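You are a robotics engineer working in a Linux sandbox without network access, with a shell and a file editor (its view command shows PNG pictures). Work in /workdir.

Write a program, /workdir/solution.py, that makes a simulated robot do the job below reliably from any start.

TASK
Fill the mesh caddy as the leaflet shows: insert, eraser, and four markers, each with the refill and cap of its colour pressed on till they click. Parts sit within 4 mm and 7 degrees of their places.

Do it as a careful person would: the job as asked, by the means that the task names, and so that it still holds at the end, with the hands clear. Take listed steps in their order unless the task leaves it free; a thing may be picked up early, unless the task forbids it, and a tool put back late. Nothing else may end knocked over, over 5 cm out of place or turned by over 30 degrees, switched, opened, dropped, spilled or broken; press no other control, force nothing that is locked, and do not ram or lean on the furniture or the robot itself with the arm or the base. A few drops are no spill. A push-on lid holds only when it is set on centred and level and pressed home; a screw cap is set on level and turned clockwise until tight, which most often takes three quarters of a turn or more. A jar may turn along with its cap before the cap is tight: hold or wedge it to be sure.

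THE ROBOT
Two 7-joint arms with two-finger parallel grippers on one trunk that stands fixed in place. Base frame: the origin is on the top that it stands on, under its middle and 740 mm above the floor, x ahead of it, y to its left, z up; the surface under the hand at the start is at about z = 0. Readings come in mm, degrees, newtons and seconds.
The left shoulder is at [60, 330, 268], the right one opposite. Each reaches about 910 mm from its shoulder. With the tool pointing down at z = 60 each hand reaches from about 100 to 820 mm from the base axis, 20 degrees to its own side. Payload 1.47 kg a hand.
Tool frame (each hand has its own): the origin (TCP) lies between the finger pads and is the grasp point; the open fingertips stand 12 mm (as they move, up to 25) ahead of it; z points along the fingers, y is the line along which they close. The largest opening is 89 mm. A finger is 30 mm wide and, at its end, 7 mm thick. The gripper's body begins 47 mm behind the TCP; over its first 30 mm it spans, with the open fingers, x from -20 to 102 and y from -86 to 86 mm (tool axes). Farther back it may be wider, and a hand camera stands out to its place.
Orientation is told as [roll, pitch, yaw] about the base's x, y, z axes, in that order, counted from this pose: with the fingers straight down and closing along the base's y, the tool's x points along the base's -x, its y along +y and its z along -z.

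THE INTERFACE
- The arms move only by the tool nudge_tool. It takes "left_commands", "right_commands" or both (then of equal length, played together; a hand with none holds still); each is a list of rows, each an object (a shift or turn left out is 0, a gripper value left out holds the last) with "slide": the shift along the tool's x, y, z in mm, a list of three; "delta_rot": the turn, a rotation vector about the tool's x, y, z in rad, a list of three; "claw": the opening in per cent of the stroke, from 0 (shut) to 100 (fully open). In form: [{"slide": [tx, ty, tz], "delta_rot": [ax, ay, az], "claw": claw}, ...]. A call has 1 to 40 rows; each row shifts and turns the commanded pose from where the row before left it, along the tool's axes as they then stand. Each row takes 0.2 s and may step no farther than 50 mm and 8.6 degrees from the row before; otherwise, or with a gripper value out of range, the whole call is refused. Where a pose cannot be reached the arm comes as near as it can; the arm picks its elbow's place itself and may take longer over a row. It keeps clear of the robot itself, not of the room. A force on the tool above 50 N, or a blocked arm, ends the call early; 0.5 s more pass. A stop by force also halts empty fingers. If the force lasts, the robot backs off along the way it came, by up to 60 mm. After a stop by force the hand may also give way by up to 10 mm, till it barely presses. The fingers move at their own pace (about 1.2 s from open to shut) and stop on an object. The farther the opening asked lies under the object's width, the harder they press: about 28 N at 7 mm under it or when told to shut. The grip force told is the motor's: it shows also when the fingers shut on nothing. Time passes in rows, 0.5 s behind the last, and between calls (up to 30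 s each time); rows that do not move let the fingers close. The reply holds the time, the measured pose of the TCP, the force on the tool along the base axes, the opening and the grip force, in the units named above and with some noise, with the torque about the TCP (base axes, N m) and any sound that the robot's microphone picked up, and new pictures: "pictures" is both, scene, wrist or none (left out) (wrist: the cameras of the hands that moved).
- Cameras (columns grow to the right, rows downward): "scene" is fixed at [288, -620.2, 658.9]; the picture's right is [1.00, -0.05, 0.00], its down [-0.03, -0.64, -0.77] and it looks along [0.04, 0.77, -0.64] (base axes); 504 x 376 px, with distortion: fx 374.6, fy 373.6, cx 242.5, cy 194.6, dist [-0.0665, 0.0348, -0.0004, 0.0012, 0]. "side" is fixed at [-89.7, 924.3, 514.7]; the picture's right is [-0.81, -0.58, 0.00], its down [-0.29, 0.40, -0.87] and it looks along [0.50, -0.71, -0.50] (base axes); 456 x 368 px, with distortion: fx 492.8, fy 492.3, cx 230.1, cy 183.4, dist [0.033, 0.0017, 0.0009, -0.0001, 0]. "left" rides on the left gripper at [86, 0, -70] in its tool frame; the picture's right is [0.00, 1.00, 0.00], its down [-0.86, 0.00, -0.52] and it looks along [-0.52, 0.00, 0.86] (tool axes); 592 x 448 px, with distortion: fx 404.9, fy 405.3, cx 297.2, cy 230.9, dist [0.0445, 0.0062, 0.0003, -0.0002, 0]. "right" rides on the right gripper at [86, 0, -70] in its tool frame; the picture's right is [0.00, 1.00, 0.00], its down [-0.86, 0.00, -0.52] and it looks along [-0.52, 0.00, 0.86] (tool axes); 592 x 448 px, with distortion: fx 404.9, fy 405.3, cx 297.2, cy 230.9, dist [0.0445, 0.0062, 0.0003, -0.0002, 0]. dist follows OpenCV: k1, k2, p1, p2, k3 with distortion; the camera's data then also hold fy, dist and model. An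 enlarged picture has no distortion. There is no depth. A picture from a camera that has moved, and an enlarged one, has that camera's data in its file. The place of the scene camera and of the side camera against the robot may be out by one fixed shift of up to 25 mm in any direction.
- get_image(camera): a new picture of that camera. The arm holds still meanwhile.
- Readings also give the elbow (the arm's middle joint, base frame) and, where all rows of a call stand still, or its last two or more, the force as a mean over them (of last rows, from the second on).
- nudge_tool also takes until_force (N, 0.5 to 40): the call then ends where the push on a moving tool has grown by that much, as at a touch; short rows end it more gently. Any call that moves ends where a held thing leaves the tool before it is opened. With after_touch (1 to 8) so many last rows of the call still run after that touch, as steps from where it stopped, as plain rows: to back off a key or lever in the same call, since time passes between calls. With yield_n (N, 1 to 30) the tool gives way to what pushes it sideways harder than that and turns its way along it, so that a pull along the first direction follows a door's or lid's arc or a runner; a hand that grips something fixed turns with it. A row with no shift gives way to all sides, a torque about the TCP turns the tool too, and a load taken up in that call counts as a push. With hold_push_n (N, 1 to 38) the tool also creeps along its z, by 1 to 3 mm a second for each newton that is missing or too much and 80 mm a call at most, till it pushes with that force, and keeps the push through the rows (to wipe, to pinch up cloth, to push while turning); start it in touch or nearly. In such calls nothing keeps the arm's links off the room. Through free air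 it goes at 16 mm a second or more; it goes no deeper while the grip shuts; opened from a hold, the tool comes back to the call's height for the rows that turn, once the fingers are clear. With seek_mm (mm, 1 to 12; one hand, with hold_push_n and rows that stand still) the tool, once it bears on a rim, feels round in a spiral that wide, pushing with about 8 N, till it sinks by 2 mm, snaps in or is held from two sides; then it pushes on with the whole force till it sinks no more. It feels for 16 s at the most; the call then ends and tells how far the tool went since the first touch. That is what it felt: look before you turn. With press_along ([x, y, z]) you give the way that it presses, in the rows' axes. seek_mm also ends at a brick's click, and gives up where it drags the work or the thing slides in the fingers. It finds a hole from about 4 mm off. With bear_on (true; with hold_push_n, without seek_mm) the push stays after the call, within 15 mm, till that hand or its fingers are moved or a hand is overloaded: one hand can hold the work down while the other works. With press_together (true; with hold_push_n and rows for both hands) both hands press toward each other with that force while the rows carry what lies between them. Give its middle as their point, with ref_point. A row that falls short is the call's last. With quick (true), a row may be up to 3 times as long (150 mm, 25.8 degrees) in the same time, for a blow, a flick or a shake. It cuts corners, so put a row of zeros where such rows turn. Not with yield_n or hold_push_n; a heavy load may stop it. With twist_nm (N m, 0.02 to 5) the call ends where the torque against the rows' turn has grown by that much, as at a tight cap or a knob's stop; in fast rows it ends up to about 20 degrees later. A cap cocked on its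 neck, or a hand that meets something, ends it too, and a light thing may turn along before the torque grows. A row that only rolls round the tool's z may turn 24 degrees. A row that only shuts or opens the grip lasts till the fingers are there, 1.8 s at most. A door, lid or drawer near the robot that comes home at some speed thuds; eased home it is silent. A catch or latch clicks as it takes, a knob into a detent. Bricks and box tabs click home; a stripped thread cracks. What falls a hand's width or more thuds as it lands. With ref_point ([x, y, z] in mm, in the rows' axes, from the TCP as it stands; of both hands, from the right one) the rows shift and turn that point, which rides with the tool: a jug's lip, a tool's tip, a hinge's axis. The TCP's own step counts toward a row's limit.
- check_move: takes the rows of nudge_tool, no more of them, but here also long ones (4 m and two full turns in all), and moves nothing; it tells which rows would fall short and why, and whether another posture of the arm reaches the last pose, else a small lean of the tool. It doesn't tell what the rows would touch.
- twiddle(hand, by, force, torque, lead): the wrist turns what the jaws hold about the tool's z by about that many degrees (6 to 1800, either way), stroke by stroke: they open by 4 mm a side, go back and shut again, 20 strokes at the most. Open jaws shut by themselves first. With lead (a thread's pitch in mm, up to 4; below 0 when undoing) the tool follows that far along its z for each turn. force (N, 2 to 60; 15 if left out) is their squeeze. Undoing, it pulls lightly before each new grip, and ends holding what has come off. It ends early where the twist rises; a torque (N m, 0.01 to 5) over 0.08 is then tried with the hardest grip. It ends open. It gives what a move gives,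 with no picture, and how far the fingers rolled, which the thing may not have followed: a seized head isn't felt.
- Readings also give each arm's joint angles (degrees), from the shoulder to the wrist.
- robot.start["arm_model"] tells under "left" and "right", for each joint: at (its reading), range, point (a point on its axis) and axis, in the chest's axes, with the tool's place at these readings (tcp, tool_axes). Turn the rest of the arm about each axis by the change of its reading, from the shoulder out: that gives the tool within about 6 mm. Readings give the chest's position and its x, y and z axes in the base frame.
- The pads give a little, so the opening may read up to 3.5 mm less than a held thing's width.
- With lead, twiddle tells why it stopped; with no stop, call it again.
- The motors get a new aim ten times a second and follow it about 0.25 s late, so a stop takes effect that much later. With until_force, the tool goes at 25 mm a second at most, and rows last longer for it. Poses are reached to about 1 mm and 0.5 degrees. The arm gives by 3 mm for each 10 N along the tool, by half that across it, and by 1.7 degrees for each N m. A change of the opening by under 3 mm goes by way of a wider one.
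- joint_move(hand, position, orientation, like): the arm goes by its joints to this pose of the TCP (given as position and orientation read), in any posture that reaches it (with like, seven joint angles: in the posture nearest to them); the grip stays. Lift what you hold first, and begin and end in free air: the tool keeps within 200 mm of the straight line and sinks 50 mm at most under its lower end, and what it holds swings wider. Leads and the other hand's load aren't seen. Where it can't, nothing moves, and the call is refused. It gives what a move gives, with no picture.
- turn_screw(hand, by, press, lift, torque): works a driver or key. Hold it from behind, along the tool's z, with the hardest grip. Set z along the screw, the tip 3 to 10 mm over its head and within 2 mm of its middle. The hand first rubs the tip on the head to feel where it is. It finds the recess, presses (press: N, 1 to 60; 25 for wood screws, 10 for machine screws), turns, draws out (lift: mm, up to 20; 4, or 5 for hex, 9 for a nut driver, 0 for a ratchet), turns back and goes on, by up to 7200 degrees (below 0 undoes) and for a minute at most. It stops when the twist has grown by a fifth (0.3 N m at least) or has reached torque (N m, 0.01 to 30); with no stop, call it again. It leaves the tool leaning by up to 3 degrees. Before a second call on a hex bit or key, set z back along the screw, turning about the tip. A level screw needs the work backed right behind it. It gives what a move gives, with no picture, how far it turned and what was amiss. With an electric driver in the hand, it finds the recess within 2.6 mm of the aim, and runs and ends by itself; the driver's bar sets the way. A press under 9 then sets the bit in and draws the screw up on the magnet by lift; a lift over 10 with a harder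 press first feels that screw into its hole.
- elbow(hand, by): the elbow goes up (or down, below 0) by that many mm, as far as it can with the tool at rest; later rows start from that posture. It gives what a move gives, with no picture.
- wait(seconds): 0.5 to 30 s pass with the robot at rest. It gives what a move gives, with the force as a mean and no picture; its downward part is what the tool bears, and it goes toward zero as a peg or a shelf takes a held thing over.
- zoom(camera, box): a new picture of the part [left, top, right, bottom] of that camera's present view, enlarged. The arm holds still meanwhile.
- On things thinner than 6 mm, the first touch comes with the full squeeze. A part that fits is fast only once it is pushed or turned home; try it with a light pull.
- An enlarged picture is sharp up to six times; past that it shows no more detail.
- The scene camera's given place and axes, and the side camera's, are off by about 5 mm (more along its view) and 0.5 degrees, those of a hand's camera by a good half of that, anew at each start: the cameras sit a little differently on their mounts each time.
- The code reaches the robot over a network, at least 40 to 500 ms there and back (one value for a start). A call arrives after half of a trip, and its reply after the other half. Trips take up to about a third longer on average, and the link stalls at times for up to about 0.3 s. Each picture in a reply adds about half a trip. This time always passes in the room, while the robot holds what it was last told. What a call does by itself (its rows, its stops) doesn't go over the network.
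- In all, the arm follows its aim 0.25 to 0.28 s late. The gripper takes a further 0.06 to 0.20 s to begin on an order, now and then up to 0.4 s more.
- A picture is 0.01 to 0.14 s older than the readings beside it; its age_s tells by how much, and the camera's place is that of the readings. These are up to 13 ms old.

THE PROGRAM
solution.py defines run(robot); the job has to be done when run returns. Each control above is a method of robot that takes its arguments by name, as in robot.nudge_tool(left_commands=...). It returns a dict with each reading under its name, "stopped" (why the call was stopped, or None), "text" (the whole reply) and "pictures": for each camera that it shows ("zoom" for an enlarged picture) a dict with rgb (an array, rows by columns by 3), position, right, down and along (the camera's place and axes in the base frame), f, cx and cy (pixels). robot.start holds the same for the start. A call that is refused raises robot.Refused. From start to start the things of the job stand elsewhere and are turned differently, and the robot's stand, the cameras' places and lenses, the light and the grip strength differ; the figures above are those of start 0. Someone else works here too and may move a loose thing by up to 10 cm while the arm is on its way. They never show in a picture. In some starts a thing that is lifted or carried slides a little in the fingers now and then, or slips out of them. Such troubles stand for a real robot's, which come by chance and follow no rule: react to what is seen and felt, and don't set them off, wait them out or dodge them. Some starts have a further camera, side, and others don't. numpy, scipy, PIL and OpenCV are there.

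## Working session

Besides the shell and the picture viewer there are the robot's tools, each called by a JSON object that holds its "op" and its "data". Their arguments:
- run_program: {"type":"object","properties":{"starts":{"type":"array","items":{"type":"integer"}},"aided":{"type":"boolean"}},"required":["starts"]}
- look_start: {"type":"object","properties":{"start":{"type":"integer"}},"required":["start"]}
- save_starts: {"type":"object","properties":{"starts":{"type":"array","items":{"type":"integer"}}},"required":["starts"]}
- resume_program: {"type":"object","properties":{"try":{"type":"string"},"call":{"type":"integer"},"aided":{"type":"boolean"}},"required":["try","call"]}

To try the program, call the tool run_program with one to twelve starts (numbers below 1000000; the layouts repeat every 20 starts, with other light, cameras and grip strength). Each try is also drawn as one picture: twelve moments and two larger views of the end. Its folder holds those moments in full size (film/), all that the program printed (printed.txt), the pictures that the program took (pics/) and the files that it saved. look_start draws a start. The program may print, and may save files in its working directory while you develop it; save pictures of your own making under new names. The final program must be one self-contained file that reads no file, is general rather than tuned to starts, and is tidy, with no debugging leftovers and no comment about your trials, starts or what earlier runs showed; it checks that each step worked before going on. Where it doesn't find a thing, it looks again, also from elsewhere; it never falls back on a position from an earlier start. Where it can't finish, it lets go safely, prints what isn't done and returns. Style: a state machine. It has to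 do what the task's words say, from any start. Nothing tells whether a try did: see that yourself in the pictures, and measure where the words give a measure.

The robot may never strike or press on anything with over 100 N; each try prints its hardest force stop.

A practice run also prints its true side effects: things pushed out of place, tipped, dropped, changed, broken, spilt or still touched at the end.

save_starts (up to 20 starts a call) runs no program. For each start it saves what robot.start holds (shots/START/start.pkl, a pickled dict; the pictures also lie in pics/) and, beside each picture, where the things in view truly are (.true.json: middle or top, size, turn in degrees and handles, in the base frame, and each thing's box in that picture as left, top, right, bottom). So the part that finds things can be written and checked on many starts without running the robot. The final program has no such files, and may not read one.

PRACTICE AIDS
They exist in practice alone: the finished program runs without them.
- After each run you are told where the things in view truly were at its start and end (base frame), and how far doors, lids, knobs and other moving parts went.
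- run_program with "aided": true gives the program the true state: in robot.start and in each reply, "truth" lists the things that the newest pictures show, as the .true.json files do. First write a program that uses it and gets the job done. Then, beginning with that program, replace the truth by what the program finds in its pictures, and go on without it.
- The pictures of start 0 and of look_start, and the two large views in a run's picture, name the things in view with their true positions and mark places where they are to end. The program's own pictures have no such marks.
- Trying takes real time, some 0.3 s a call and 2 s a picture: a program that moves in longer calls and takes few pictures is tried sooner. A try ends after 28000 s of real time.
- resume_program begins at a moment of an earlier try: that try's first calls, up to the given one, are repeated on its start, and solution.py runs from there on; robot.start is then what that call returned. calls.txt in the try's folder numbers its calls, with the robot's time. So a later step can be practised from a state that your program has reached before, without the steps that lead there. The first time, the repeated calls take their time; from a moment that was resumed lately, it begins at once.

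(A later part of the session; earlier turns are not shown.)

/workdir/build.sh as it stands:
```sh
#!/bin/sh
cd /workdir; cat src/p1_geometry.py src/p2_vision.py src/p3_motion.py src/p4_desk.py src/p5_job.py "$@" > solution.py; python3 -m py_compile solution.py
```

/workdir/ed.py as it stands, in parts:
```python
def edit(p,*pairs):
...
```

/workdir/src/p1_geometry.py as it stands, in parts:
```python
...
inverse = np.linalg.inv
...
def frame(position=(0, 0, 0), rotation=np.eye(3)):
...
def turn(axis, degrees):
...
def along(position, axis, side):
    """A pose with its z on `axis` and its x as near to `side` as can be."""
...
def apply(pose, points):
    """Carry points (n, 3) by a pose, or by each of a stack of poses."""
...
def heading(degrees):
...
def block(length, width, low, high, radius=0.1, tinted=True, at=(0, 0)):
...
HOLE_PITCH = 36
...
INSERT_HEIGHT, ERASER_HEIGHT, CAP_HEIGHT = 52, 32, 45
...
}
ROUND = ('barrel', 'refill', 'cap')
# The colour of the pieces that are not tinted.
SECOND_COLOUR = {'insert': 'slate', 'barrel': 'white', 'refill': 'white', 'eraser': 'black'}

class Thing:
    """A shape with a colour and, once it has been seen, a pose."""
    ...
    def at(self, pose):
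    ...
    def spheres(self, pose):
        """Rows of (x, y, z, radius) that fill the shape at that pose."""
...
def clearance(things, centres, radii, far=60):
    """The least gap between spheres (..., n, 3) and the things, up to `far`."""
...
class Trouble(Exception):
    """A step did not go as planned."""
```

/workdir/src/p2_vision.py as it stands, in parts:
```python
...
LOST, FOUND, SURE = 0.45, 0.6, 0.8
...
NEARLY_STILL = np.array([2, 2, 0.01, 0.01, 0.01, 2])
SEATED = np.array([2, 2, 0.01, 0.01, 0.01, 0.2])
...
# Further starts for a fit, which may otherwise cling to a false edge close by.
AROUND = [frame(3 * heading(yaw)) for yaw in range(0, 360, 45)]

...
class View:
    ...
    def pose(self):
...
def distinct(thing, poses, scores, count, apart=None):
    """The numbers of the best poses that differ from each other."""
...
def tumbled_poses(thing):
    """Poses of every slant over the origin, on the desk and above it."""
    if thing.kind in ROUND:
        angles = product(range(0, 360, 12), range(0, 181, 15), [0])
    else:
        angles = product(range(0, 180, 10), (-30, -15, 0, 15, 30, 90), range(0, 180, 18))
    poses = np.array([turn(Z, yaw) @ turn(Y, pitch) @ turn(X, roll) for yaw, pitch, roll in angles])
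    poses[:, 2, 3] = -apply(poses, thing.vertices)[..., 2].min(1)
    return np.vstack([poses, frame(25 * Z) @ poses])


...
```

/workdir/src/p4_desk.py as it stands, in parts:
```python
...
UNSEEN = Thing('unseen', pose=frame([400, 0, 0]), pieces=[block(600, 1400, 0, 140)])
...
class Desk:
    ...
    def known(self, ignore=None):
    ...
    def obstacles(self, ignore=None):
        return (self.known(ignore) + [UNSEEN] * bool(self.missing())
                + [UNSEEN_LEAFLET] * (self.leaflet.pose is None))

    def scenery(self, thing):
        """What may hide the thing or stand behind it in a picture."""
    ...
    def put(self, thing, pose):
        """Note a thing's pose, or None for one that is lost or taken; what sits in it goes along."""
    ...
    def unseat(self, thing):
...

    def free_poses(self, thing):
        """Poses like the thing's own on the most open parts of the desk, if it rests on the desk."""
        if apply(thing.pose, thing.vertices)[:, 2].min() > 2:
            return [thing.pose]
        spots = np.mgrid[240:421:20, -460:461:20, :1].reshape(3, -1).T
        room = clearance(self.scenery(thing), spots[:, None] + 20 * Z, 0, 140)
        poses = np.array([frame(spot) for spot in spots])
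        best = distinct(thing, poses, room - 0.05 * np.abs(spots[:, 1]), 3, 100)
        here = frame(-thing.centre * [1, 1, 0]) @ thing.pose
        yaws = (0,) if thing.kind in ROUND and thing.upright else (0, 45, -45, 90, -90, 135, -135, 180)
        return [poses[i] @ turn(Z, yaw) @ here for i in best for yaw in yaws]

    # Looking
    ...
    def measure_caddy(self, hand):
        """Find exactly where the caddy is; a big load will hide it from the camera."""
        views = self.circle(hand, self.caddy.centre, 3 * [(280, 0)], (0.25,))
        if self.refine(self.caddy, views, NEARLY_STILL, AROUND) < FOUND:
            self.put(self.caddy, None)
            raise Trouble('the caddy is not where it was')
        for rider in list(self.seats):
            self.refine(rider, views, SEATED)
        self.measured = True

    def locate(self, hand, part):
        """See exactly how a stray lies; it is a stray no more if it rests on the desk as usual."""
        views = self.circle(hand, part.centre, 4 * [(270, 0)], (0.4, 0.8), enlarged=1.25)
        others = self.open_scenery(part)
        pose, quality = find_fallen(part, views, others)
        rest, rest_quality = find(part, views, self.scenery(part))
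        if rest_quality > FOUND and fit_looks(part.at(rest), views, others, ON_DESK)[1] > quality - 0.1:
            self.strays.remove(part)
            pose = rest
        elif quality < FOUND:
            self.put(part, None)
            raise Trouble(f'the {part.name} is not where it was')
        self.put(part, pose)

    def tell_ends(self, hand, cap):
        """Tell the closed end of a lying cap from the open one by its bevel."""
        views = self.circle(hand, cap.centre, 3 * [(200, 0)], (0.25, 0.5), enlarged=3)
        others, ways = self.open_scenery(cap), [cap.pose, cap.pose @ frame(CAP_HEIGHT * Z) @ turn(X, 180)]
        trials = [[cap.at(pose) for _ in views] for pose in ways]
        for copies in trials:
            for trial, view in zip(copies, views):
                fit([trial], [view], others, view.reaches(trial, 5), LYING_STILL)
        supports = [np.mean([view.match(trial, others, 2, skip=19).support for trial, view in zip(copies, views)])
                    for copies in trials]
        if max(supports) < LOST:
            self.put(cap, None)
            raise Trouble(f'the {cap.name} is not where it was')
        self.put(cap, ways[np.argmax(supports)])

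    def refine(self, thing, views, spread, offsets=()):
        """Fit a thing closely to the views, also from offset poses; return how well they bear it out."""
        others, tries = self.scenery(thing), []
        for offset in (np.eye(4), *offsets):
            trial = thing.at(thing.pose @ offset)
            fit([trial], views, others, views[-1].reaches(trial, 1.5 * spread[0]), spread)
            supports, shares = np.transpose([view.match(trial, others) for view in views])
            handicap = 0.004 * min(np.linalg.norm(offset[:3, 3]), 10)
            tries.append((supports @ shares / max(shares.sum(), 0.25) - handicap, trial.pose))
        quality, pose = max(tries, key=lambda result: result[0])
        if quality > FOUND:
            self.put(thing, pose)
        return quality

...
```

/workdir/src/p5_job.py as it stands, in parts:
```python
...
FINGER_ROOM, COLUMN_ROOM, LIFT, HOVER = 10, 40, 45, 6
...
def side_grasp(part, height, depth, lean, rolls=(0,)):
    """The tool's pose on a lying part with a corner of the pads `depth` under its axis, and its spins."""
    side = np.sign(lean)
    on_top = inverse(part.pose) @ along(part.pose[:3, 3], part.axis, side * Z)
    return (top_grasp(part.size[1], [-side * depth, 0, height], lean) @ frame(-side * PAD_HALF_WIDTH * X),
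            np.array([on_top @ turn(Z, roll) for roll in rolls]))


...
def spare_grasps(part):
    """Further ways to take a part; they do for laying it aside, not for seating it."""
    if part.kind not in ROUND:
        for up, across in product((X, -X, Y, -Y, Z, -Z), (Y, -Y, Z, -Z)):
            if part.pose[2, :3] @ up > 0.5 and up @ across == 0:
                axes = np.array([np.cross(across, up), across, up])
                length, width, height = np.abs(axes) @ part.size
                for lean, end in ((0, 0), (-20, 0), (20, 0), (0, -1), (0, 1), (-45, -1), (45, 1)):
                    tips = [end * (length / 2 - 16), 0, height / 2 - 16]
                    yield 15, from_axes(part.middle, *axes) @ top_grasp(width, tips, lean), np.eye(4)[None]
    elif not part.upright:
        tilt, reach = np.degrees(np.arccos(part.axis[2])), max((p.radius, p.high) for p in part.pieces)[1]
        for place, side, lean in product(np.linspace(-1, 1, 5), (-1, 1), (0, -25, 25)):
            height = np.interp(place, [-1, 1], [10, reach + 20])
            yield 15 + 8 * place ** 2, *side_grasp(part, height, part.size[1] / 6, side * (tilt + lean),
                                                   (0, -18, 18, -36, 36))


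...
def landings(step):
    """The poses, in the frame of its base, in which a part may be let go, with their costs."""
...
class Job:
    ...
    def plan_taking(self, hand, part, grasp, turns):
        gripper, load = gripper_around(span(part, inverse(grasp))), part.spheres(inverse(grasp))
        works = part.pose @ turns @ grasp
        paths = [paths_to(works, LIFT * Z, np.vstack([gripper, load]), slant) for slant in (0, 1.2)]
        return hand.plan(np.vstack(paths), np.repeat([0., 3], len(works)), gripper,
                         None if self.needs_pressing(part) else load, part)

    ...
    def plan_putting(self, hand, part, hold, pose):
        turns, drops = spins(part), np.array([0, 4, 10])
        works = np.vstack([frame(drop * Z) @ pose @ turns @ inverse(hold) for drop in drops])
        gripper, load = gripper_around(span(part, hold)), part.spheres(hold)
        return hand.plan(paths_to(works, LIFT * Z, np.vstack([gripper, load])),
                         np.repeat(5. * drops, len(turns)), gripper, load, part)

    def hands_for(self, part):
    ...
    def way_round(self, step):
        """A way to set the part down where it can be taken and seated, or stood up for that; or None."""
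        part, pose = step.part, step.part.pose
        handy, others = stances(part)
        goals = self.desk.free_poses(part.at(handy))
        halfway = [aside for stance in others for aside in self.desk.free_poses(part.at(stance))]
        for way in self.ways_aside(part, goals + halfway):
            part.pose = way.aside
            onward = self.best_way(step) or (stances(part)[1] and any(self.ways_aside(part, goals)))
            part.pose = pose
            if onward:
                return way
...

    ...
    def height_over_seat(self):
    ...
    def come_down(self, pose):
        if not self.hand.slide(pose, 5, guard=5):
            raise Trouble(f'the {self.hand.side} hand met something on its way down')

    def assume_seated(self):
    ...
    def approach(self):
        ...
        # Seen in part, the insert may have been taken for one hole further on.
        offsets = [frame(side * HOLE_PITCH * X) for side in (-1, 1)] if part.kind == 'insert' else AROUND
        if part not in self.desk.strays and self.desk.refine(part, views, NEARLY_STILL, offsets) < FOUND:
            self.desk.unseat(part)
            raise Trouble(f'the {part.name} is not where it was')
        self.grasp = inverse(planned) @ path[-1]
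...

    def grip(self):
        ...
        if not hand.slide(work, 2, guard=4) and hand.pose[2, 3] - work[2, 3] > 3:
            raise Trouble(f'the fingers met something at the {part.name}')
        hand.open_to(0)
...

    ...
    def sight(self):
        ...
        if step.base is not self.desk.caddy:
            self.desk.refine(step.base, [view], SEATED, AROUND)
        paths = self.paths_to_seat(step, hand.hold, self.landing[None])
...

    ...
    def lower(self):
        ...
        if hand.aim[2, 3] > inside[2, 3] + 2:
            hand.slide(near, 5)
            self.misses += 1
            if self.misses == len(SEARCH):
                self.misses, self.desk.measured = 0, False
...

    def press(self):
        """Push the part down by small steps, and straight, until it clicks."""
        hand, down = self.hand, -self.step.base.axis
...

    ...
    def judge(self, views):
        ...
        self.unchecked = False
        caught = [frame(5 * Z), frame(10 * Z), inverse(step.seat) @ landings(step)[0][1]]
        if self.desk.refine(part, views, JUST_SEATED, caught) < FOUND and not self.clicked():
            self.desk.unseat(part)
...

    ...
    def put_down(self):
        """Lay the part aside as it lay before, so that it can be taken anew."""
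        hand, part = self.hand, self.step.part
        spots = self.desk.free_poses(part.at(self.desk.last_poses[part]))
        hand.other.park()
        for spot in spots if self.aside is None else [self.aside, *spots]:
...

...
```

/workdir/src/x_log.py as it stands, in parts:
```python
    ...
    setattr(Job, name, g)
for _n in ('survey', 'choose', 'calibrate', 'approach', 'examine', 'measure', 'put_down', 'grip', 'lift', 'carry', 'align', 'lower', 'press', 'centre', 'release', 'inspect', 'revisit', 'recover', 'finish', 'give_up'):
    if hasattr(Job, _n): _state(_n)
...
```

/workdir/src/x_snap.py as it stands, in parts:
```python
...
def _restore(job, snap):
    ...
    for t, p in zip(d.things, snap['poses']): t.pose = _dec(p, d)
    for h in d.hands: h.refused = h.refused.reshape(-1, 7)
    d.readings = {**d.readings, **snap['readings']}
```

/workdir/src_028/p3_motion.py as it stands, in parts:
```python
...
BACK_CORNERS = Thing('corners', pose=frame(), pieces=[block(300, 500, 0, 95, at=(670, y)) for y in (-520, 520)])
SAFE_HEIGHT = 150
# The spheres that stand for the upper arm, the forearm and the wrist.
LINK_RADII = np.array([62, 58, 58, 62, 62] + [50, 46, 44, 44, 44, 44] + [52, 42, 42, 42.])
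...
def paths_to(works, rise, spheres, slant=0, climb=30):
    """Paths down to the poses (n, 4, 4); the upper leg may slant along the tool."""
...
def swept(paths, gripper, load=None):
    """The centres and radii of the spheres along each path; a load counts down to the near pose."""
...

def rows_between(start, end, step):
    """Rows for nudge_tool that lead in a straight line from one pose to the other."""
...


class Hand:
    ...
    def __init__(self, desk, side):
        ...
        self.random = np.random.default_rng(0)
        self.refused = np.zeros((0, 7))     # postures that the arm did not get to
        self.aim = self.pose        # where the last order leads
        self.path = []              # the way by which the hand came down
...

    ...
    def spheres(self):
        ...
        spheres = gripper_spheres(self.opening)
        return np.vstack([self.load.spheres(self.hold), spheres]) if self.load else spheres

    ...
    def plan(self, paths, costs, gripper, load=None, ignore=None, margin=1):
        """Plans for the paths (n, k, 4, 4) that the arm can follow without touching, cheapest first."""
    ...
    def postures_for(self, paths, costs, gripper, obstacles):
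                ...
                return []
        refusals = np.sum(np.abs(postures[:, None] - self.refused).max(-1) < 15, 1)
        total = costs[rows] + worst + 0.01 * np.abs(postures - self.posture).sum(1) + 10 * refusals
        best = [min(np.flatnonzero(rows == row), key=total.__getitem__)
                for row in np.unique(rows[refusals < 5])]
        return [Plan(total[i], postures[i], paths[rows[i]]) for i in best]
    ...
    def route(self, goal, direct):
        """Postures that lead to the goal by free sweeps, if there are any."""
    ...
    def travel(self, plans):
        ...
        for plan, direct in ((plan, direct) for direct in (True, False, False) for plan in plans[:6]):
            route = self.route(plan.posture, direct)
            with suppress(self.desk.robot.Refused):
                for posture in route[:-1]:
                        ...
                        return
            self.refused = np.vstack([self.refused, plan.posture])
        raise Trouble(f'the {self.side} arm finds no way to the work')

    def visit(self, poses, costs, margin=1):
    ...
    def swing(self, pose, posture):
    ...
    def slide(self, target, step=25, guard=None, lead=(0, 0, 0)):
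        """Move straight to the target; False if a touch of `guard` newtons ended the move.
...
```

{"op": "resume_program", "data": {"try": "029_start203", "call": 222, "aided": true}}

```text
start 203: the program ran to its end; ended at 434 s after 24 calls; force stops 0; side effects: marker insert is still touched; picture: runs/031_start203/film.png
truly, at the start (base frame, mm): mesh caddy middle [351.0, -39.0, 22.0], turned 89.0 degrees; pen insert middle [492.0, -247.0, 26.0], turned -91.0 degrees; board eraser middle [468.0, 170.0, 16.0], turned 68.0 degrees; black marker barrel middle [352.0, 218.0, 10.0], turned 83.0 degrees; red marker barrel middle [320.0, 345.0, 10.0], turned 81.0 degrees; blue marker barrel middle [268.0, 95.0, 10.0], turned 113.0 degrees; green marker barrel middle [222.0, 212.0, 10.0], turned 68.0 degrees; black refill middle [348.0, -300.0, 51.0], turned -95.0 degrees; black pen cap middle [171.0, -387.0, 23.0], turned -178.0 degrees; red refill middle [355.0, -216.0, 51.0], turned -95.0 degrees; red pen cap middle [183.0, 4.0, 23.0], turned 138.0 degrees; blue refill middle [345.0, -342.0, 51.0], turned -95.0 degrees; blue pen cap middle [220.0, -280.0, 23.0], turned -97.0 degrees; green refill middle [352.0, -258.0, 51.0], turned -95.0 degrees; green pen cap middle [248.0, -106.0, 23.0], turned -172.0 degrees; leaflet middle [647.0, 27.0, 133.0], turned -89.0 degrees
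truly, at the end (base frame, mm): mesh caddy middle [351.0, -39.0, 22.0], turned 89.0 degrees; pen insert middle [405.0, 440.0, 135.0], turned 43.0 degrees; board eraser middle [349.0, 105.0, 16.0], turned 128.0 degrees; black marker barrel middle [297.0, 204.0, 11.0], turned 50.0 degrees; red marker barrel middle [320.0, 345.0, 10.0], turned 81.0 degrees; blue marker barrel middle [251.0, 87.0, 11.0], turned 117.0 degrees; green marker barrel middle [222.0, 212.0, 10.0], turned 67.0 degrees; black refill middle [348.0, -300.0, 51.0], turned -95.0 degrees; black pen cap middle [171.0, -387.0, 23.0], turned -178.0 degrees; red refill middle [355.0, -216.0, 51.0], turned -95.0 degrees; red pen cap middle [183.0, 4.0, 23.0], turned 138.0 degrees; blue refill middle [345.0, -342.0, 51.0], turned -95.0 degrees; blue pen cap middle [220.0, -280.0, 23.0], turned -97.0 degrees; green refill middle [352.0, -258.0, 51.0], turned -95.0 degrees; green pen cap middle [248.0, -106.0, 23.0], turned -172.0 degrees; board magnet box middle [635.0, 420.0, 30.0], turned -83.0 degrees
420.9 [672.3, 17.9, 477.4] None None scene [('pen ', [721.0, 5.0, 410.0], -12.0), ('leaf', [647.0, 27.0, 133.0], -89.0)] right [('pen ', [721.0, 4.0, 411.0], -12.0), ('leaf', [647.0, 27.0, 133.0], -89.0)] 
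423.2 [656.6, 83.7, 441.0] None None scene [('pen ', [706.0, 76.0, 374.0], -5.0), ('leaf', [647.0, 27.0, 133.0], -89.0)] right [('pen ', [706.0, 76.0, 374.0], -5.0), ('leaf', [647.0, 27.0, 133.0], -89.0)] 
424.8 [631.1, 149.1, 403.3] None None scene [('pen ', [680.0, 149.0, 336.0], 3.0), ('leaf', [647.0, 27.0, 133.0], -89.0)] right [('pen ', [679.0, 148.0, 335.0], 3.0), ('leaf', [647.0, 27.0, 133.0], -89.0)] 
426.5 [594.1, 212.6, 363.5] None None scene [('pen ', [644.0, 218.0, 296.0], 10.0), ('leaf', [606.0, 40.0, 133.0], -79.0)] right [('pen ', [645.0, 218.0, 296.0], 10.0), ('leaf', [606.0, 40.0, 133.0], -79.0)] 
428.1 [550.8, 269.8, 329.4] None None scene [('pen ', [598.0, 283.0, 262.0], 18.0), ('leaf', [578.0, 45.0, 133.0], -72.0)] right [('pen ', [598.0, 283.0, 262.0], 18.0), ('leaf', [578.0, 45.0, 133.0], -72.0)] 
429.7 [499.9, 321.7, 289.1] None None scene [('pen ', [543.0, 344.0, 216.0], 26.0)] right [('pen ', [545.0, 345.0, 220.0], 26.0)] 
432.1 [437.3, 367.7, 242.6] None None scene [('pen ', [480.0, 396.0, 177.0], 34.0)] right [('pen ', [480.0, 396.0, 177.0], 34.0)] 
433.6 [370.7, 405.6, 203.3] None None scene [('pen ', [402.0, 440.0, 134.0], 44.0)] right [('pen ', [405.0, 440.0, 136.0], 43.0)]
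```

```bash
cd /workdir
python3 - <<'E'
from ed import edit
edit('src/p3_motion.py',
('''SAFE_HEIGHT = 150
''','''WALL = Thing('wall', pose=frame([880, 0, 0]), pieces=[block(300, 3000, 0, 1500)])
SAFE_HEIGHT = 150
'''),
('''def rows_between(''','''def swinging(part, hold):
    """The spheres of a held part in the tool frame; a box that is held by one end may swing."""
    by_end = part.kind not in ROUND and abs(inverse(hold)[0, 3]) > 30
    return np.vstack([part.spheres(turn(Y, swing) @ hold) for swing in ((-45, 0, 45) if by_end else (0,))])


def rows_between('''),
('''        self.refused = np.zeros((0, 7))     # postures that the arm did not get to
''','''        self.arrival = None         # the posture in which the arm last came to its work
        self.shunned = np.zeros((0, 7))     # such postures that did not serve
'''),
('''np.vstack([self.load.spheres(self.hold), spheres]) if''','''np.vstack([swinging(self.load, self.hold), spheres]) if'''),
('''        refusals = np.sum(np.abs(postures[:, None] - self.refused).max(-1) < 15, 1)
        total = costs[rows] + worst + 0.01 * np.abs(postures - self.posture).sum(1) + 10 * refusals
''','''        failures = np.sum(np.abs(postures[:, None] - self.shunned).max(-1) < 15, 1)
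        total = costs[rows] + worst + 0.01 * np.abs(postures - self.posture).sum(1) + 10 * failures
'''),
('rows[refusals < 5]','rows[failures < 5]'),
('''            route = self.route(plan.posture, direct)
''','''            route, self.arrival = self.route(plan.posture, direct), plan.posture
'''),
('''            self.refused = np.vstack([self.refused, plan.posture])
        raise Trouble(f'the {self.side} arm finds no way to the work')
''','''            self.shun()
        raise Trouble(f'the {self.side} arm finds no way to the work')

    def shun(self):
        """Make later plans prefer another way to the work than the last one."""
        self.shunned = np.vstack([self.shunned, self.arrival])
'''))
edit('src/p2_vision.py',
('''AROUND = [frame(3 * heading(yaw)) for yaw in range(0, 360, 45)]''','''AROUND = np.array([frame(3 * heading(yaw)) for yaw in range(0, 360, 45)])'''),
('''    """Poses of every slant over the origin, on the desk and above it."""''','''    """Poses of every slant over the origin, on the desk and on top of other things."""'''),
('''    return np.vstack([poses, frame(25 * Z) @ poses])''','''    return np.vstack([frame(level * Z) @ poses for level in (0, 25, 50)])'''))
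edit('src/p1_geometry.py',
('''ROUND = ('barrel', 'refill', 'cap')
''','''ROUND = ('barrel', 'refill', 'cap')
CAP_FLIPPED = frame(CAP_HEIGHT * Z) @ turn(X, 180)
'''))
edit('src/p4_desk.py',
('''        return (self.known(ignore) + [UNSEEN]''','''        return ([*self.known(ignore), WALL] + [UNSEEN]'''),
('''    def free_poses(self, thing):
        """Poses like the thing's own on the most open parts of the desk, if it rests on the desk."""
        if apply(thing.pose, thing.vertices)[:, 2].min() > 2:
            return [thing.pose]
        spots = np.mgrid[240:421:20, -460:461:20, :1].reshape(3, -1).T
        room = clearance(self.scenery(thing), spots[:, None] + 20 * Z, 0, 140)
        poses = np.array([frame(spot) for spot in spots])
        best = distinct(thing, poses, room - 0.05 * np.abs(spots[:, 1]), 3, 100)
        here = frame(-thing.centre * [1, 1, 0]) @ thing.pose
        yaws = (0,) if thing.kind in ROUND and thing.upright else (0, 45, -45, 90, -90, 135, -135, 180)
        return [poses[i] @ turn(Z, yaw) @ here for i in best for yaw in yaws]
''','''    def free_poses(self, part, stance, near):
        """Poses like `stance` on open parts of the desk near a point, if that stance is on the desk."""
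        if apply(stance, part.vertices)[:, 2].min() > 2:
            return [stance]
        spots = np.mgrid[240:421:20, -460:461:20, :1].reshape(3, -1).T
        room = clearance(self.scenery(part), spots[:, None] + 20 * Z, 0, part.size.max() / 2 + 70)
        room -= 0.05 * np.abs(spots[:, 1]) + 0.1 * np.linalg.norm(spots - near, axis=1)
        poses = np.array([frame(spot) for spot in spots])
        here = frame(-part.at(stance).centre * [1, 1, 0]) @ stance
        yaws = (0,) if part.kind in ROUND and abs(stance[2, 2]) > 0.9 else (0, 45, -45, 90, -90, 135, -135, 180)
        return [poses[i] @ turn(Z, yaw) @ here for i in distinct(part, poses, room, 5, 100) for yaw in yaws]
'''),
('''NEARLY_STILL, AROUND) < FOUND''','''NEARLY_STILL, AROUND @ self.caddy.pose) < FOUND'''),
('''        elif quality < FOUND:
            self.put(part, None)''','''        elif quality < LOST:
            self.put(part, None)'''),
('''[cap.pose, cap.pose @ frame(CAP_HEIGHT * Z) @ turn(X, 180)]''','''[cap.pose, cap.pose @ CAP_FLIPPED]'''),
('''    def refine(self, thing, views, spread, offsets=()):
        """Fit a thing closely to the views, also from offset poses; return how well they bear it out."""
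        others, tries = self.scenery(thing), []
        for offset in (np.eye(4), *offsets):
            trial = thing.at(thing.pose @ offset)
''','''    def refine(self, thing, views, spread, starts=()):
        """Fit a thing closely to the views, also from other poses; return how well they bear it out."""
        others, tries = self.scenery(thing), []
        for start in (thing.pose, *starts):
            trial = thing.at(start)
'''),
('''min(np.linalg.norm(offset[:3, 3]), 10)''','''min(np.linalg.norm((start - thing.pose)[:3, 3]), 10)'''))
edit('src/p5_job.py',
('''along(part.pose[:3, 3], part.axis, side * Z)''','''along(part.pose[:3, 3], part.axis, side * Z + 0.001 * X)'''),
('''        for place, side, lean in product(np.linspace(-1, 1, 5), (-1, 1), (0, -25, 25)):
            height = np.interp(place, [-1, 1], [10, reach + 20])
            yield 15 + 8 * place ** 2, *side_grasp(part, height, part.size[1] / 6, side * (tilt + lean),
                                                   (0, -18, 18, -36, 36))
''','''        rolls, slant = (range(0, 360, 30), 40) if tilt > 150 else ((0, -18, 18, -36, 36), 25)
        for place, side, lean in product(np.linspace(-1, 1, 5), (-1, 1), (0, -slant, slant)):
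            height = np.interp(place, [-1, 1], [10, reach + 20])
            yield 15 + 8 * place ** 2, *side_grasp(part, height, part.size[1] / 6, side * (tilt + lean), rolls)
'''),
('''        paths = [paths_to(works, LIFT * Z, np.vstack([gripper, load]), slant) for slant in (0, 1.2)]
''','''        lifted = np.vstack([gripper, swinging(part, inverse(grasp))])
        paths = [paths_to(works, LIFT * Z, lifted, slant) for slant in (0, 1.2)]
'''),
('''        return hand.plan(paths_to(works, LIFT * Z, np.vstack([gripper, load])),
                         np.repeat(5. * drops, len(turns)), gripper, load, part)
''','''        paths = paths_to(works, LIFT * Z, np.vstack([gripper, swinging(part, hold)]))
        clear = clearance([BACK_CORNERS], *swept(paths, gripper, load)) > 0
        return hand.plan(paths, np.where(clear, np.repeat(5. * drops, len(turns)), np.inf), gripper, load, part)
'''),
('''        goals = self.desk.free_poses(part.at(handy))
        halfway = [aside for stance in others for aside in self.desk.free_poses(part.at(stance))]
''','''        goals = self.desk.free_poses(part, handy, part.centre)
        halfway = [aside for stance in others for aside in self.desk.free_poses(part, stance, part.centre)]
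'''),
('''        if not self.hand.slide(pose, 5, guard=5):
''','''        if not self.hand.slide(pose, 5, guard=5):
            self.hand.shun()
'''),
('''        offsets = [frame(side * HOLE_PITCH * X) for side in (-1, 1)] if part.kind == 'insert' else AROUND
        if part not in self.desk.strays and self.desk.refine(part, views, NEARLY_STILL, offsets) < FOUND:
            self.desk.unseat(part)
''','''        further = [part.pose @ frame(side * HOLE_PITCH * X) for side in (-1, 1)]
        starts = further if part.kind == 'insert' else AROUND @ part.pose
        if part not in self.desk.strays and self.desk.refine(part, views, NEARLY_STILL, starts) < FOUND:
            self.desk.unseat(part)
            self.desk.strays.add(part)
'''),
('''            raise Trouble(f'the fingers met something''','''            hand.shun()
            raise Trouble(f'the fingers met something'''),
('''[view], SEATED, AROUND)''','''[view], SEATED, AROUND @ step.base.pose)'''),
('''            hand.slide(near, 5)
            self.misses += 1
''','''            on_nib = part.kind == 'cap' and self.height_over_seat() > handling.entry - 4
            hand.slide(near, 5)
            self.misses += 1
            if on_nib and self.misses > 3:
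                return self.turn_over
'''),
('''    def press(self):
''','''    def turn_over(self):
        """A cap that keeps meeting the nib is held with its closed end down."""
        self.hand.hold = self.hand.hold @ CAP_FLIPPED
        self.desk.last_poses[self.step.part] = self.desk.last_poses[self.step.part] @ CAP_FLIPPED
        self.aside = self.desk.last_poses[self.step.part]
        raise Trouble(f'the {self.step.part.name} is upside down')

    def press(self):
'''),
('''        caught = [frame(5 * Z), frame(10 * Z), inverse(step.seat) @ landings(step)[0][1]]
''','''        caught = [frame(5 * Z) @ part.pose, frame(10 * Z) @ part.pose, step.base.pose @ landings(step)[0][1]]
'''),
('''        spots = self.desk.free_poses(part.at(self.desk.last_poses[part]))
''','''        before = self.desk.last_poses[part]
        spots = self.desk.free_poses(part, before, before[:3, 3])
'''))
E
sed -i 's/h.refused = h.refused.reshape(-1, 7)/h.shunned = getattr(h, "refused", h.shunned).reshape(-1, 7); h.arrival = h.posture if h.arrival is None else h.arrival; vars(h).pop("refused", 0)/' src/x_snap.py; sed -i "s/'put_down', 'grip'/'put_down', 'turn_over', 'grip'/" src/x_log.py; cat mock.py; cat t22.py; cat dry2.py
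```

```text
"""mock.py LAYOUT [event ...]: kinematic stand-in for the robot, to find Python errors and logic loops.
event = state:part:what[:n]  what = movepart|movecaddy|moverack|drop|dropin|slide|vanish ; fires at the n-th entry"""
exec(open('/workdir/dev.py').read())
PAINT={'black':(25,25,28),'red':(190,30,35),'green':(30,120,60),'blue':(35,45,170),'yellow':(225,185,40),'white':(235,235,235)}
class Mock:
    class Refused(Exception): pass
    def __init__(m,s):
        st,_=survey(s); T=truth(s); m.rng=np.random.default_rng(s); m.clock=0
        r=FR(); r.start=st; m.job=Job(r); m.d=m.job.desk
        for t in m.d.things: t.pose=true_thing(t.name,T[t.name]).pose
        m.steps={x.part:x for g in m.job.stages for x in g}
        m.H={h.side:h for h in m.d.hands}; m.q={k:h.posture for k,h in m.H.items()}
        m.cmd={k:h.arm.forward(m.q[k][None])[0][0] for k,h in m.H.items()}; m.w={k:88.8 for k in m.H}; m.held={k:None for k in m.H}; m.clicked=set()
        m.start={**st,**m.reply()}; m.calls=0
    def reply(m,stopped=None,heard=None,text=''):
        r=dict(clock=m.clock,stopped=stopped,heard=heard,text=text); m.calls=getattr(m,'calls',0)+1
        for k,T in m.cmd.items():
            r.update({k+'_position':T[:3,3].tolist(),k+'_orientation':Rotation.from_matrix((T@TOOL_DOWN)[:3,:3]).as_euler('xyz',degrees=True).tolist(),
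                      k+'_width':m.w[k],k+'_joint angles':m.q[k].tolist(),k+'_ft_force':[0,0,0]})
        return r
    def wait(m,seconds): return m.reply()
    def check_move(m,**k): return m.reply()
    def go(m,k,T,q):
        q,ok=m.H[k].arm.solve(T[None],np.array([q],float),12)
        if not ok[0]: return False
        m.q[k],m.cmd[k]=q[0],T
        if m.held[k]: m.held[k][0].pose=T@m.held[k][1]
        return True
    def joint_move(m,hand,position,orientation,like):
        if not m.go(hand,frame(position,Rotation.from_euler('xyz',orientation,degrees=True).as_matrix())@TOOL_DOWN,like): raise m.Refused('no way')
        return m.reply()
    def off(m,t):
        x=m.steps[t]
        if x.base.pose is None: return np.array([99.,99,0])
        return (inverse(x.base.pose@x.seat)@t.pose)[:3,3]
    def fall(m,t,scatter=False):
        o=m.off(t); x=m.steps[t]
        if np.hypot(*o[:2])<5 and not scatter:
            high=t.kind in CLICKING and t not in m.clicked
            m.d.seat(t,x.base,x.seat@frame((6 if t.kind=='cap' else 1)*high*Z)); return
        if t.kind not in ROUND and not scatter and abs(t.pose[2,0])>.9: return
        R=resting_poses(t); ax=2 if t.kind in ROUND else 0; c=t.centre*[1,1,0]
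        P=R[m.rng.integers(1,len(R))] if scatter else R[np.argmax(R[:,:3,ax]@t.pose[:3,ax])]
        if scatter=='tumble': P=frame(t.size[1]/2*Z)@turn(Z,30)@turn(X,90) if t.kind not in ROUND else frame(4*Z)@P@turn(Y,-25)
        if not scatter and t.kind=='cap' and t.upright: P=frame()
        for i in range(300):
            t.pose=frame(c-t.at(P).centre*[1,1,0]+m.rng.normal(0,i,3)*[1,1,0])@P
            sp=t.spheres(t.pose)
            if not scatter or clearance(m.d.scenery(t),sp[:,:3],sp[:,3])>15: break
    def nudge_tool(m,left_commands=None,right_commands=None,until_force=None):
        k='left' if left_commands else 'right'; heard=None
        assert 1<=len(left_commands or right_commands)<=40
        for row in left_commands or right_commands:
            sl,ro=np.array(row.get('slide',[0,0,0.])),np.array(row.get('delta_rot',[0,0,0.]))
            assert np.linalg.norm(sl)<=50 and np.linalg.norm(ro)<0.15
            before=m.cmd[k]
            if not m.go(k,m.cmd[k]@twist(np.r_[sl,np.degrees(ro)]),m.q[k]): return m.reply(text='out of reach')
            down=m.cmd[k][2,3]<before[2,3]-1e-6
            if m.held[k]:
                t=m.held[k][0]; o=m.off(t); aligned=np.hypot(*o[:2])<(5 if t.kind=='eraser' else 2.5)
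                if t.kind in CLICKING and aligned and o[2]<0.3 and t not in m.clicked and not until_force: m.clicked.add(t); heard='snap'
                pts=apply(t.pose,t.vertices[::3]); hit=pts[:,2].min()<0 or (aligned and o[2]<(1 if t.kind in CLICKING else 0))
                hit|=not aligned and any(x.distance(pts).min()<-1 for x in m.d.known(t) if x.kind!='rack')
                if hit and until_force and down: return m.reply(stopped='force')
            if 'claw' in row:
                w=row['claw']*.888
                if m.held[k] and w>m.w[k]: t=m.held[k][0]; m.held[k]=None; m.fall(t)
                elif not m.held[k] and w<m.w[k]:
                    for t in reversed(sorted(m.steps,key=lambda t:(t.kind=='cap',t.kind=='refill',t.kind=='barrel'))):
                        W=t.pose is not None and span(t,inverse(m.cmd[k])@t.pose)
                        if t.pose is not None and w<W<m.w[k] and t.distance(apply(m.cmd[k],np.array([[x,0,fingertip(W)-z] for x in (-14,0,14) for z in (1,10,20)]))).min()<-3:
                            m.d.seats.pop(t,None); m.held[k]=(t,inverse(m.cmd[k])@t.pose); w=W; break
                if not m.held[k] or w==span(*m.held[k]): m.w[k]=w
        return m.reply(heard=heard)
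    def zoom(m,camera,box):
        k=592/(box[2]-box[0]); P=m.cmd[camera]@CAMERA_ON_TOOL; f=405*k
        img=np.full((448,592,3),135.); zb=np.full((448,592),np.inf)
        for t in (*m.d.known(),*m.d.scenery(None)[-4:],fingers(m.cmd[camera],m.w[camera])):
            for pc in t.pieces:
                L=apply(inverse(P)@t.pose,pc.vertices)
                if L[:,2].max()<5: continue
                px=L[:,:2]/np.maximum(L[:,2:],5)*f+[295.5,223.5]; a=np.clip(px.min(0)-2,0,[592,448]).astype(int); b=np.clip(px.max(0)+2,0,[592,448]).astype(int)
                if (b<=a).any(): continue
                v,u=np.mgrid[a[1]:b[1],a[0]:b[0]]; rays=unit(np.c_[(u.ravel()-295.5)/f,(v.ravel()-223.5)/f,np.ones(u.size)])@P[:3,:3].T
                dep=pc.entry((P[:3,3]-t.pose[:3,3])@t.pose[:3,:3],rays@t.pose[:3,:3]).reshape(u.shape); near=dep<zb[v,u]
                hull=cv2.fillConvexPoly(np.zeros(u.shape,np.uint8),cv2.convexHull(((px-a)*16).astype(np.int32)),1,cv2.LINE_8,4)
                if L[:,2].min()>5: near&=hull>0
                col=PAINT.get(t.colour,(150,150,150)) if pc.tinted else {'insert':(150,155,170),'eraser':(30,30,30),'leaflet':(170,170,170),'rack':(160,160,160)}.get(t.kind,(215,215,215))
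                zb[v[near],u[near]]=dep[near]; img[v[near],u[near]]=col
        img=cv2.GaussianBlur(img,(0,0),.6)+m.rng.normal(0,2,img.shape)
        return dict(text='',pictures=dict(zoom=dict(rgb=img.clip(0,255).astype(np.uint8),position=P[:3,3],right=P[:3,0],down=P[:3,1],along=P[:3,2],f=f,cx=295.5,cy=223.5)))
    def event(m,what,name):
        t=next(x for x in m.d.things if x.name==name); k=next((k for k in m.held if m.held[k]),None)
        if what.startswith('move'):
            t={'movecaddy':m.d.caddy,'moverack':m.d.rack}.get(what,t); p=t.pose
            group=[t]+[r for r in m.d.refills if t is m.d.rack and r not in m.d.seats and t.distance(r.point(0,0,5))<0]
            for i in range(500):
                M=frame(t.centre+m.rng.uniform(30,95)*heading(m.rng.uniform(0,360)))@turn(Z,m.rng.uniform(-25,25))@frame(-t.centre); sp=t.spheres(M@p)
                if clearance([x for x in m.d.scenery(t) if x not in m.d.seats and x not in group],sp[:,:3],sp[:,3])>15: break
            for x in group: m.d.put(x,M@x.pose)
        elif k and what=='slide':
            pv=frame(10*Z); m.held[k]=(t,pv@twist([1,0,4,0,5,0])@inverse(pv)@m.held[k][1]); t.pose=m.cmd[k]@m.held[k][1]
        elif k:
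            m.held[k]=None; m.w[k]=0.
            if what=='vanish': t.pose=None
            else: m.fall(t,what in ('drop','tumble') and what)
if __name__=='__main__':
    m=Mock(int(sys.argv[1])); events=[e.replace('-',' ').split(':') for e in sys.argv[2:]]; seen={}; trace=[]; t0=time.time()
    def wrap(name):
        f=getattr(Job,name)
        def g(self):
            part=self.step.part.name if self.step else ''; n=seen[name,part]=seen.get((name,part),0)+1
            for e in events:
                if e[0]==name and part.endswith(e[1]) and len(e)<5 and n==int((e+[1])[3]): m.event(e[2],part); print(' EVENT',e,part); e+=[1,1]
            if name in ('survey','revisit','put_down','give_up','measure'): print('  ',name,part,f'{time.time()-t0:.0f}s',flush=True)
            return f(self)
        setattr(Job,name,g)
    for n in 'survey choose calibrate approach examine measure put_down grip lift carry align lower press release inspect revisit recover give_up'.split(): wrap(n)
    import faulthandler; faulthandler.dump_traceback_later(550,exit=True)
    run(m)
    print(sys.argv[1:],f'{time.time()-t0:.0f}s',m.calls,'calls; not seated:',[t.name for t in m.steps if t not in m.d.seats or (t.kind in CLICKING and t not in m.clicked)])
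"""planner on the failed 027 end states, strays found by find_fallen; follows the hops"""
exec(open('/workdir/dev.py').read())
CASES={100:'green refill',101:'insert',103:None,107:'insert',109:None,112:'blue cap',117:'eraser',119:'red barrel'}
for s,name in CASES.items():
    if len(sys.argv)>1 and str(s) not in sys.argv: continue
    run_=f'027_start{s}'; V=logged(run_); L=open(f'runs/{run_}/log.txt').read().splitlines()
    c=int([l for l in L if ' give_up' in l][0].split()[0][1:]); job=snap_job(run_,c,'give_up'); d=job.desk
    if name:
        i=max(i for i,l in enumerate(L) if ' survey' in l and l[0]=='#'); c0=int(L[i].split()[0][1:]); c1=[int(l.split()[0][1:]) for l in L[i+1:] if l[0]=='#'][0]
        d.views=[v for v in V.values() if c0<v.rec['call']<=c1]; part=next(t for t in d.things if t.name==name); part.pose=None
        d.search_fallen()
    steps=job.open_steps(); print(s,[x.part.name for x in steps],[t.name for t in d.strays])
    step=job.steps[part] if name else steps[0]; part=step.part
    for hop in range(4):
        t0=time.time(); way=job.best_way(step) or job.way_round(step)
        if not way: print('   no way',f'{time.time()-t0:.0f}s'); break
        T=way.plans[0].path[-1]
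        print('  ',way.hand.side,f'cost {way.plans[0].cost:.0f} tool tilt {angle_between(T[:3,2],-Z):.0f} tips in part',(inverse(part.pose)@T@[0,0,24,1])[:3].round(),'aside',None if way.aside is None else (part.at(way.aside).centre.round(),way.aside[2,:3].round(1)),f'{time.time()-t0:.0f}s',flush=True)
        if way.aside is None: break
        part.pose=way.aside
exec(open('/workdir/dev.py').read()); exec(open('/workdir/remix.py').read())
for s in range(*map(int,sys.argv[1:])):
    st,out=survey(s%20); P=remix(s); r=FR(); r.start=st; job=Job(r); d=job.desk
    for t in d.things: t.pose=P[t.name]
    msg=[]; t0=time.time(); worst=0
    while True:
        steps=job.open_steps()
        if not steps: break
        for step in steps:
            w=job.best_way(step)
            if w: break
        if not w:
            for step in steps:
                w=job.way_round(step)
                if w: break
            at=step.part.centre.round().tolist()
            if w: msg.append(f'aside {step.part.name}{at}'); step.part.pose=w[2]; continue
            msg.append(f'NOWAY {step.part.name}{at} caddy{d.caddy.centre.round().tolist()} {np.degrees(np.arctan2(d.caddy.pose[1,0],d.caddy.pose[0,0])):.0f}')
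        d.seat(step.part,step.base,step.seat); job.done.add(step.part)
    print(s,f'{time.time()-t0:.0f}s',' | '.join(msg),flush=True)
```

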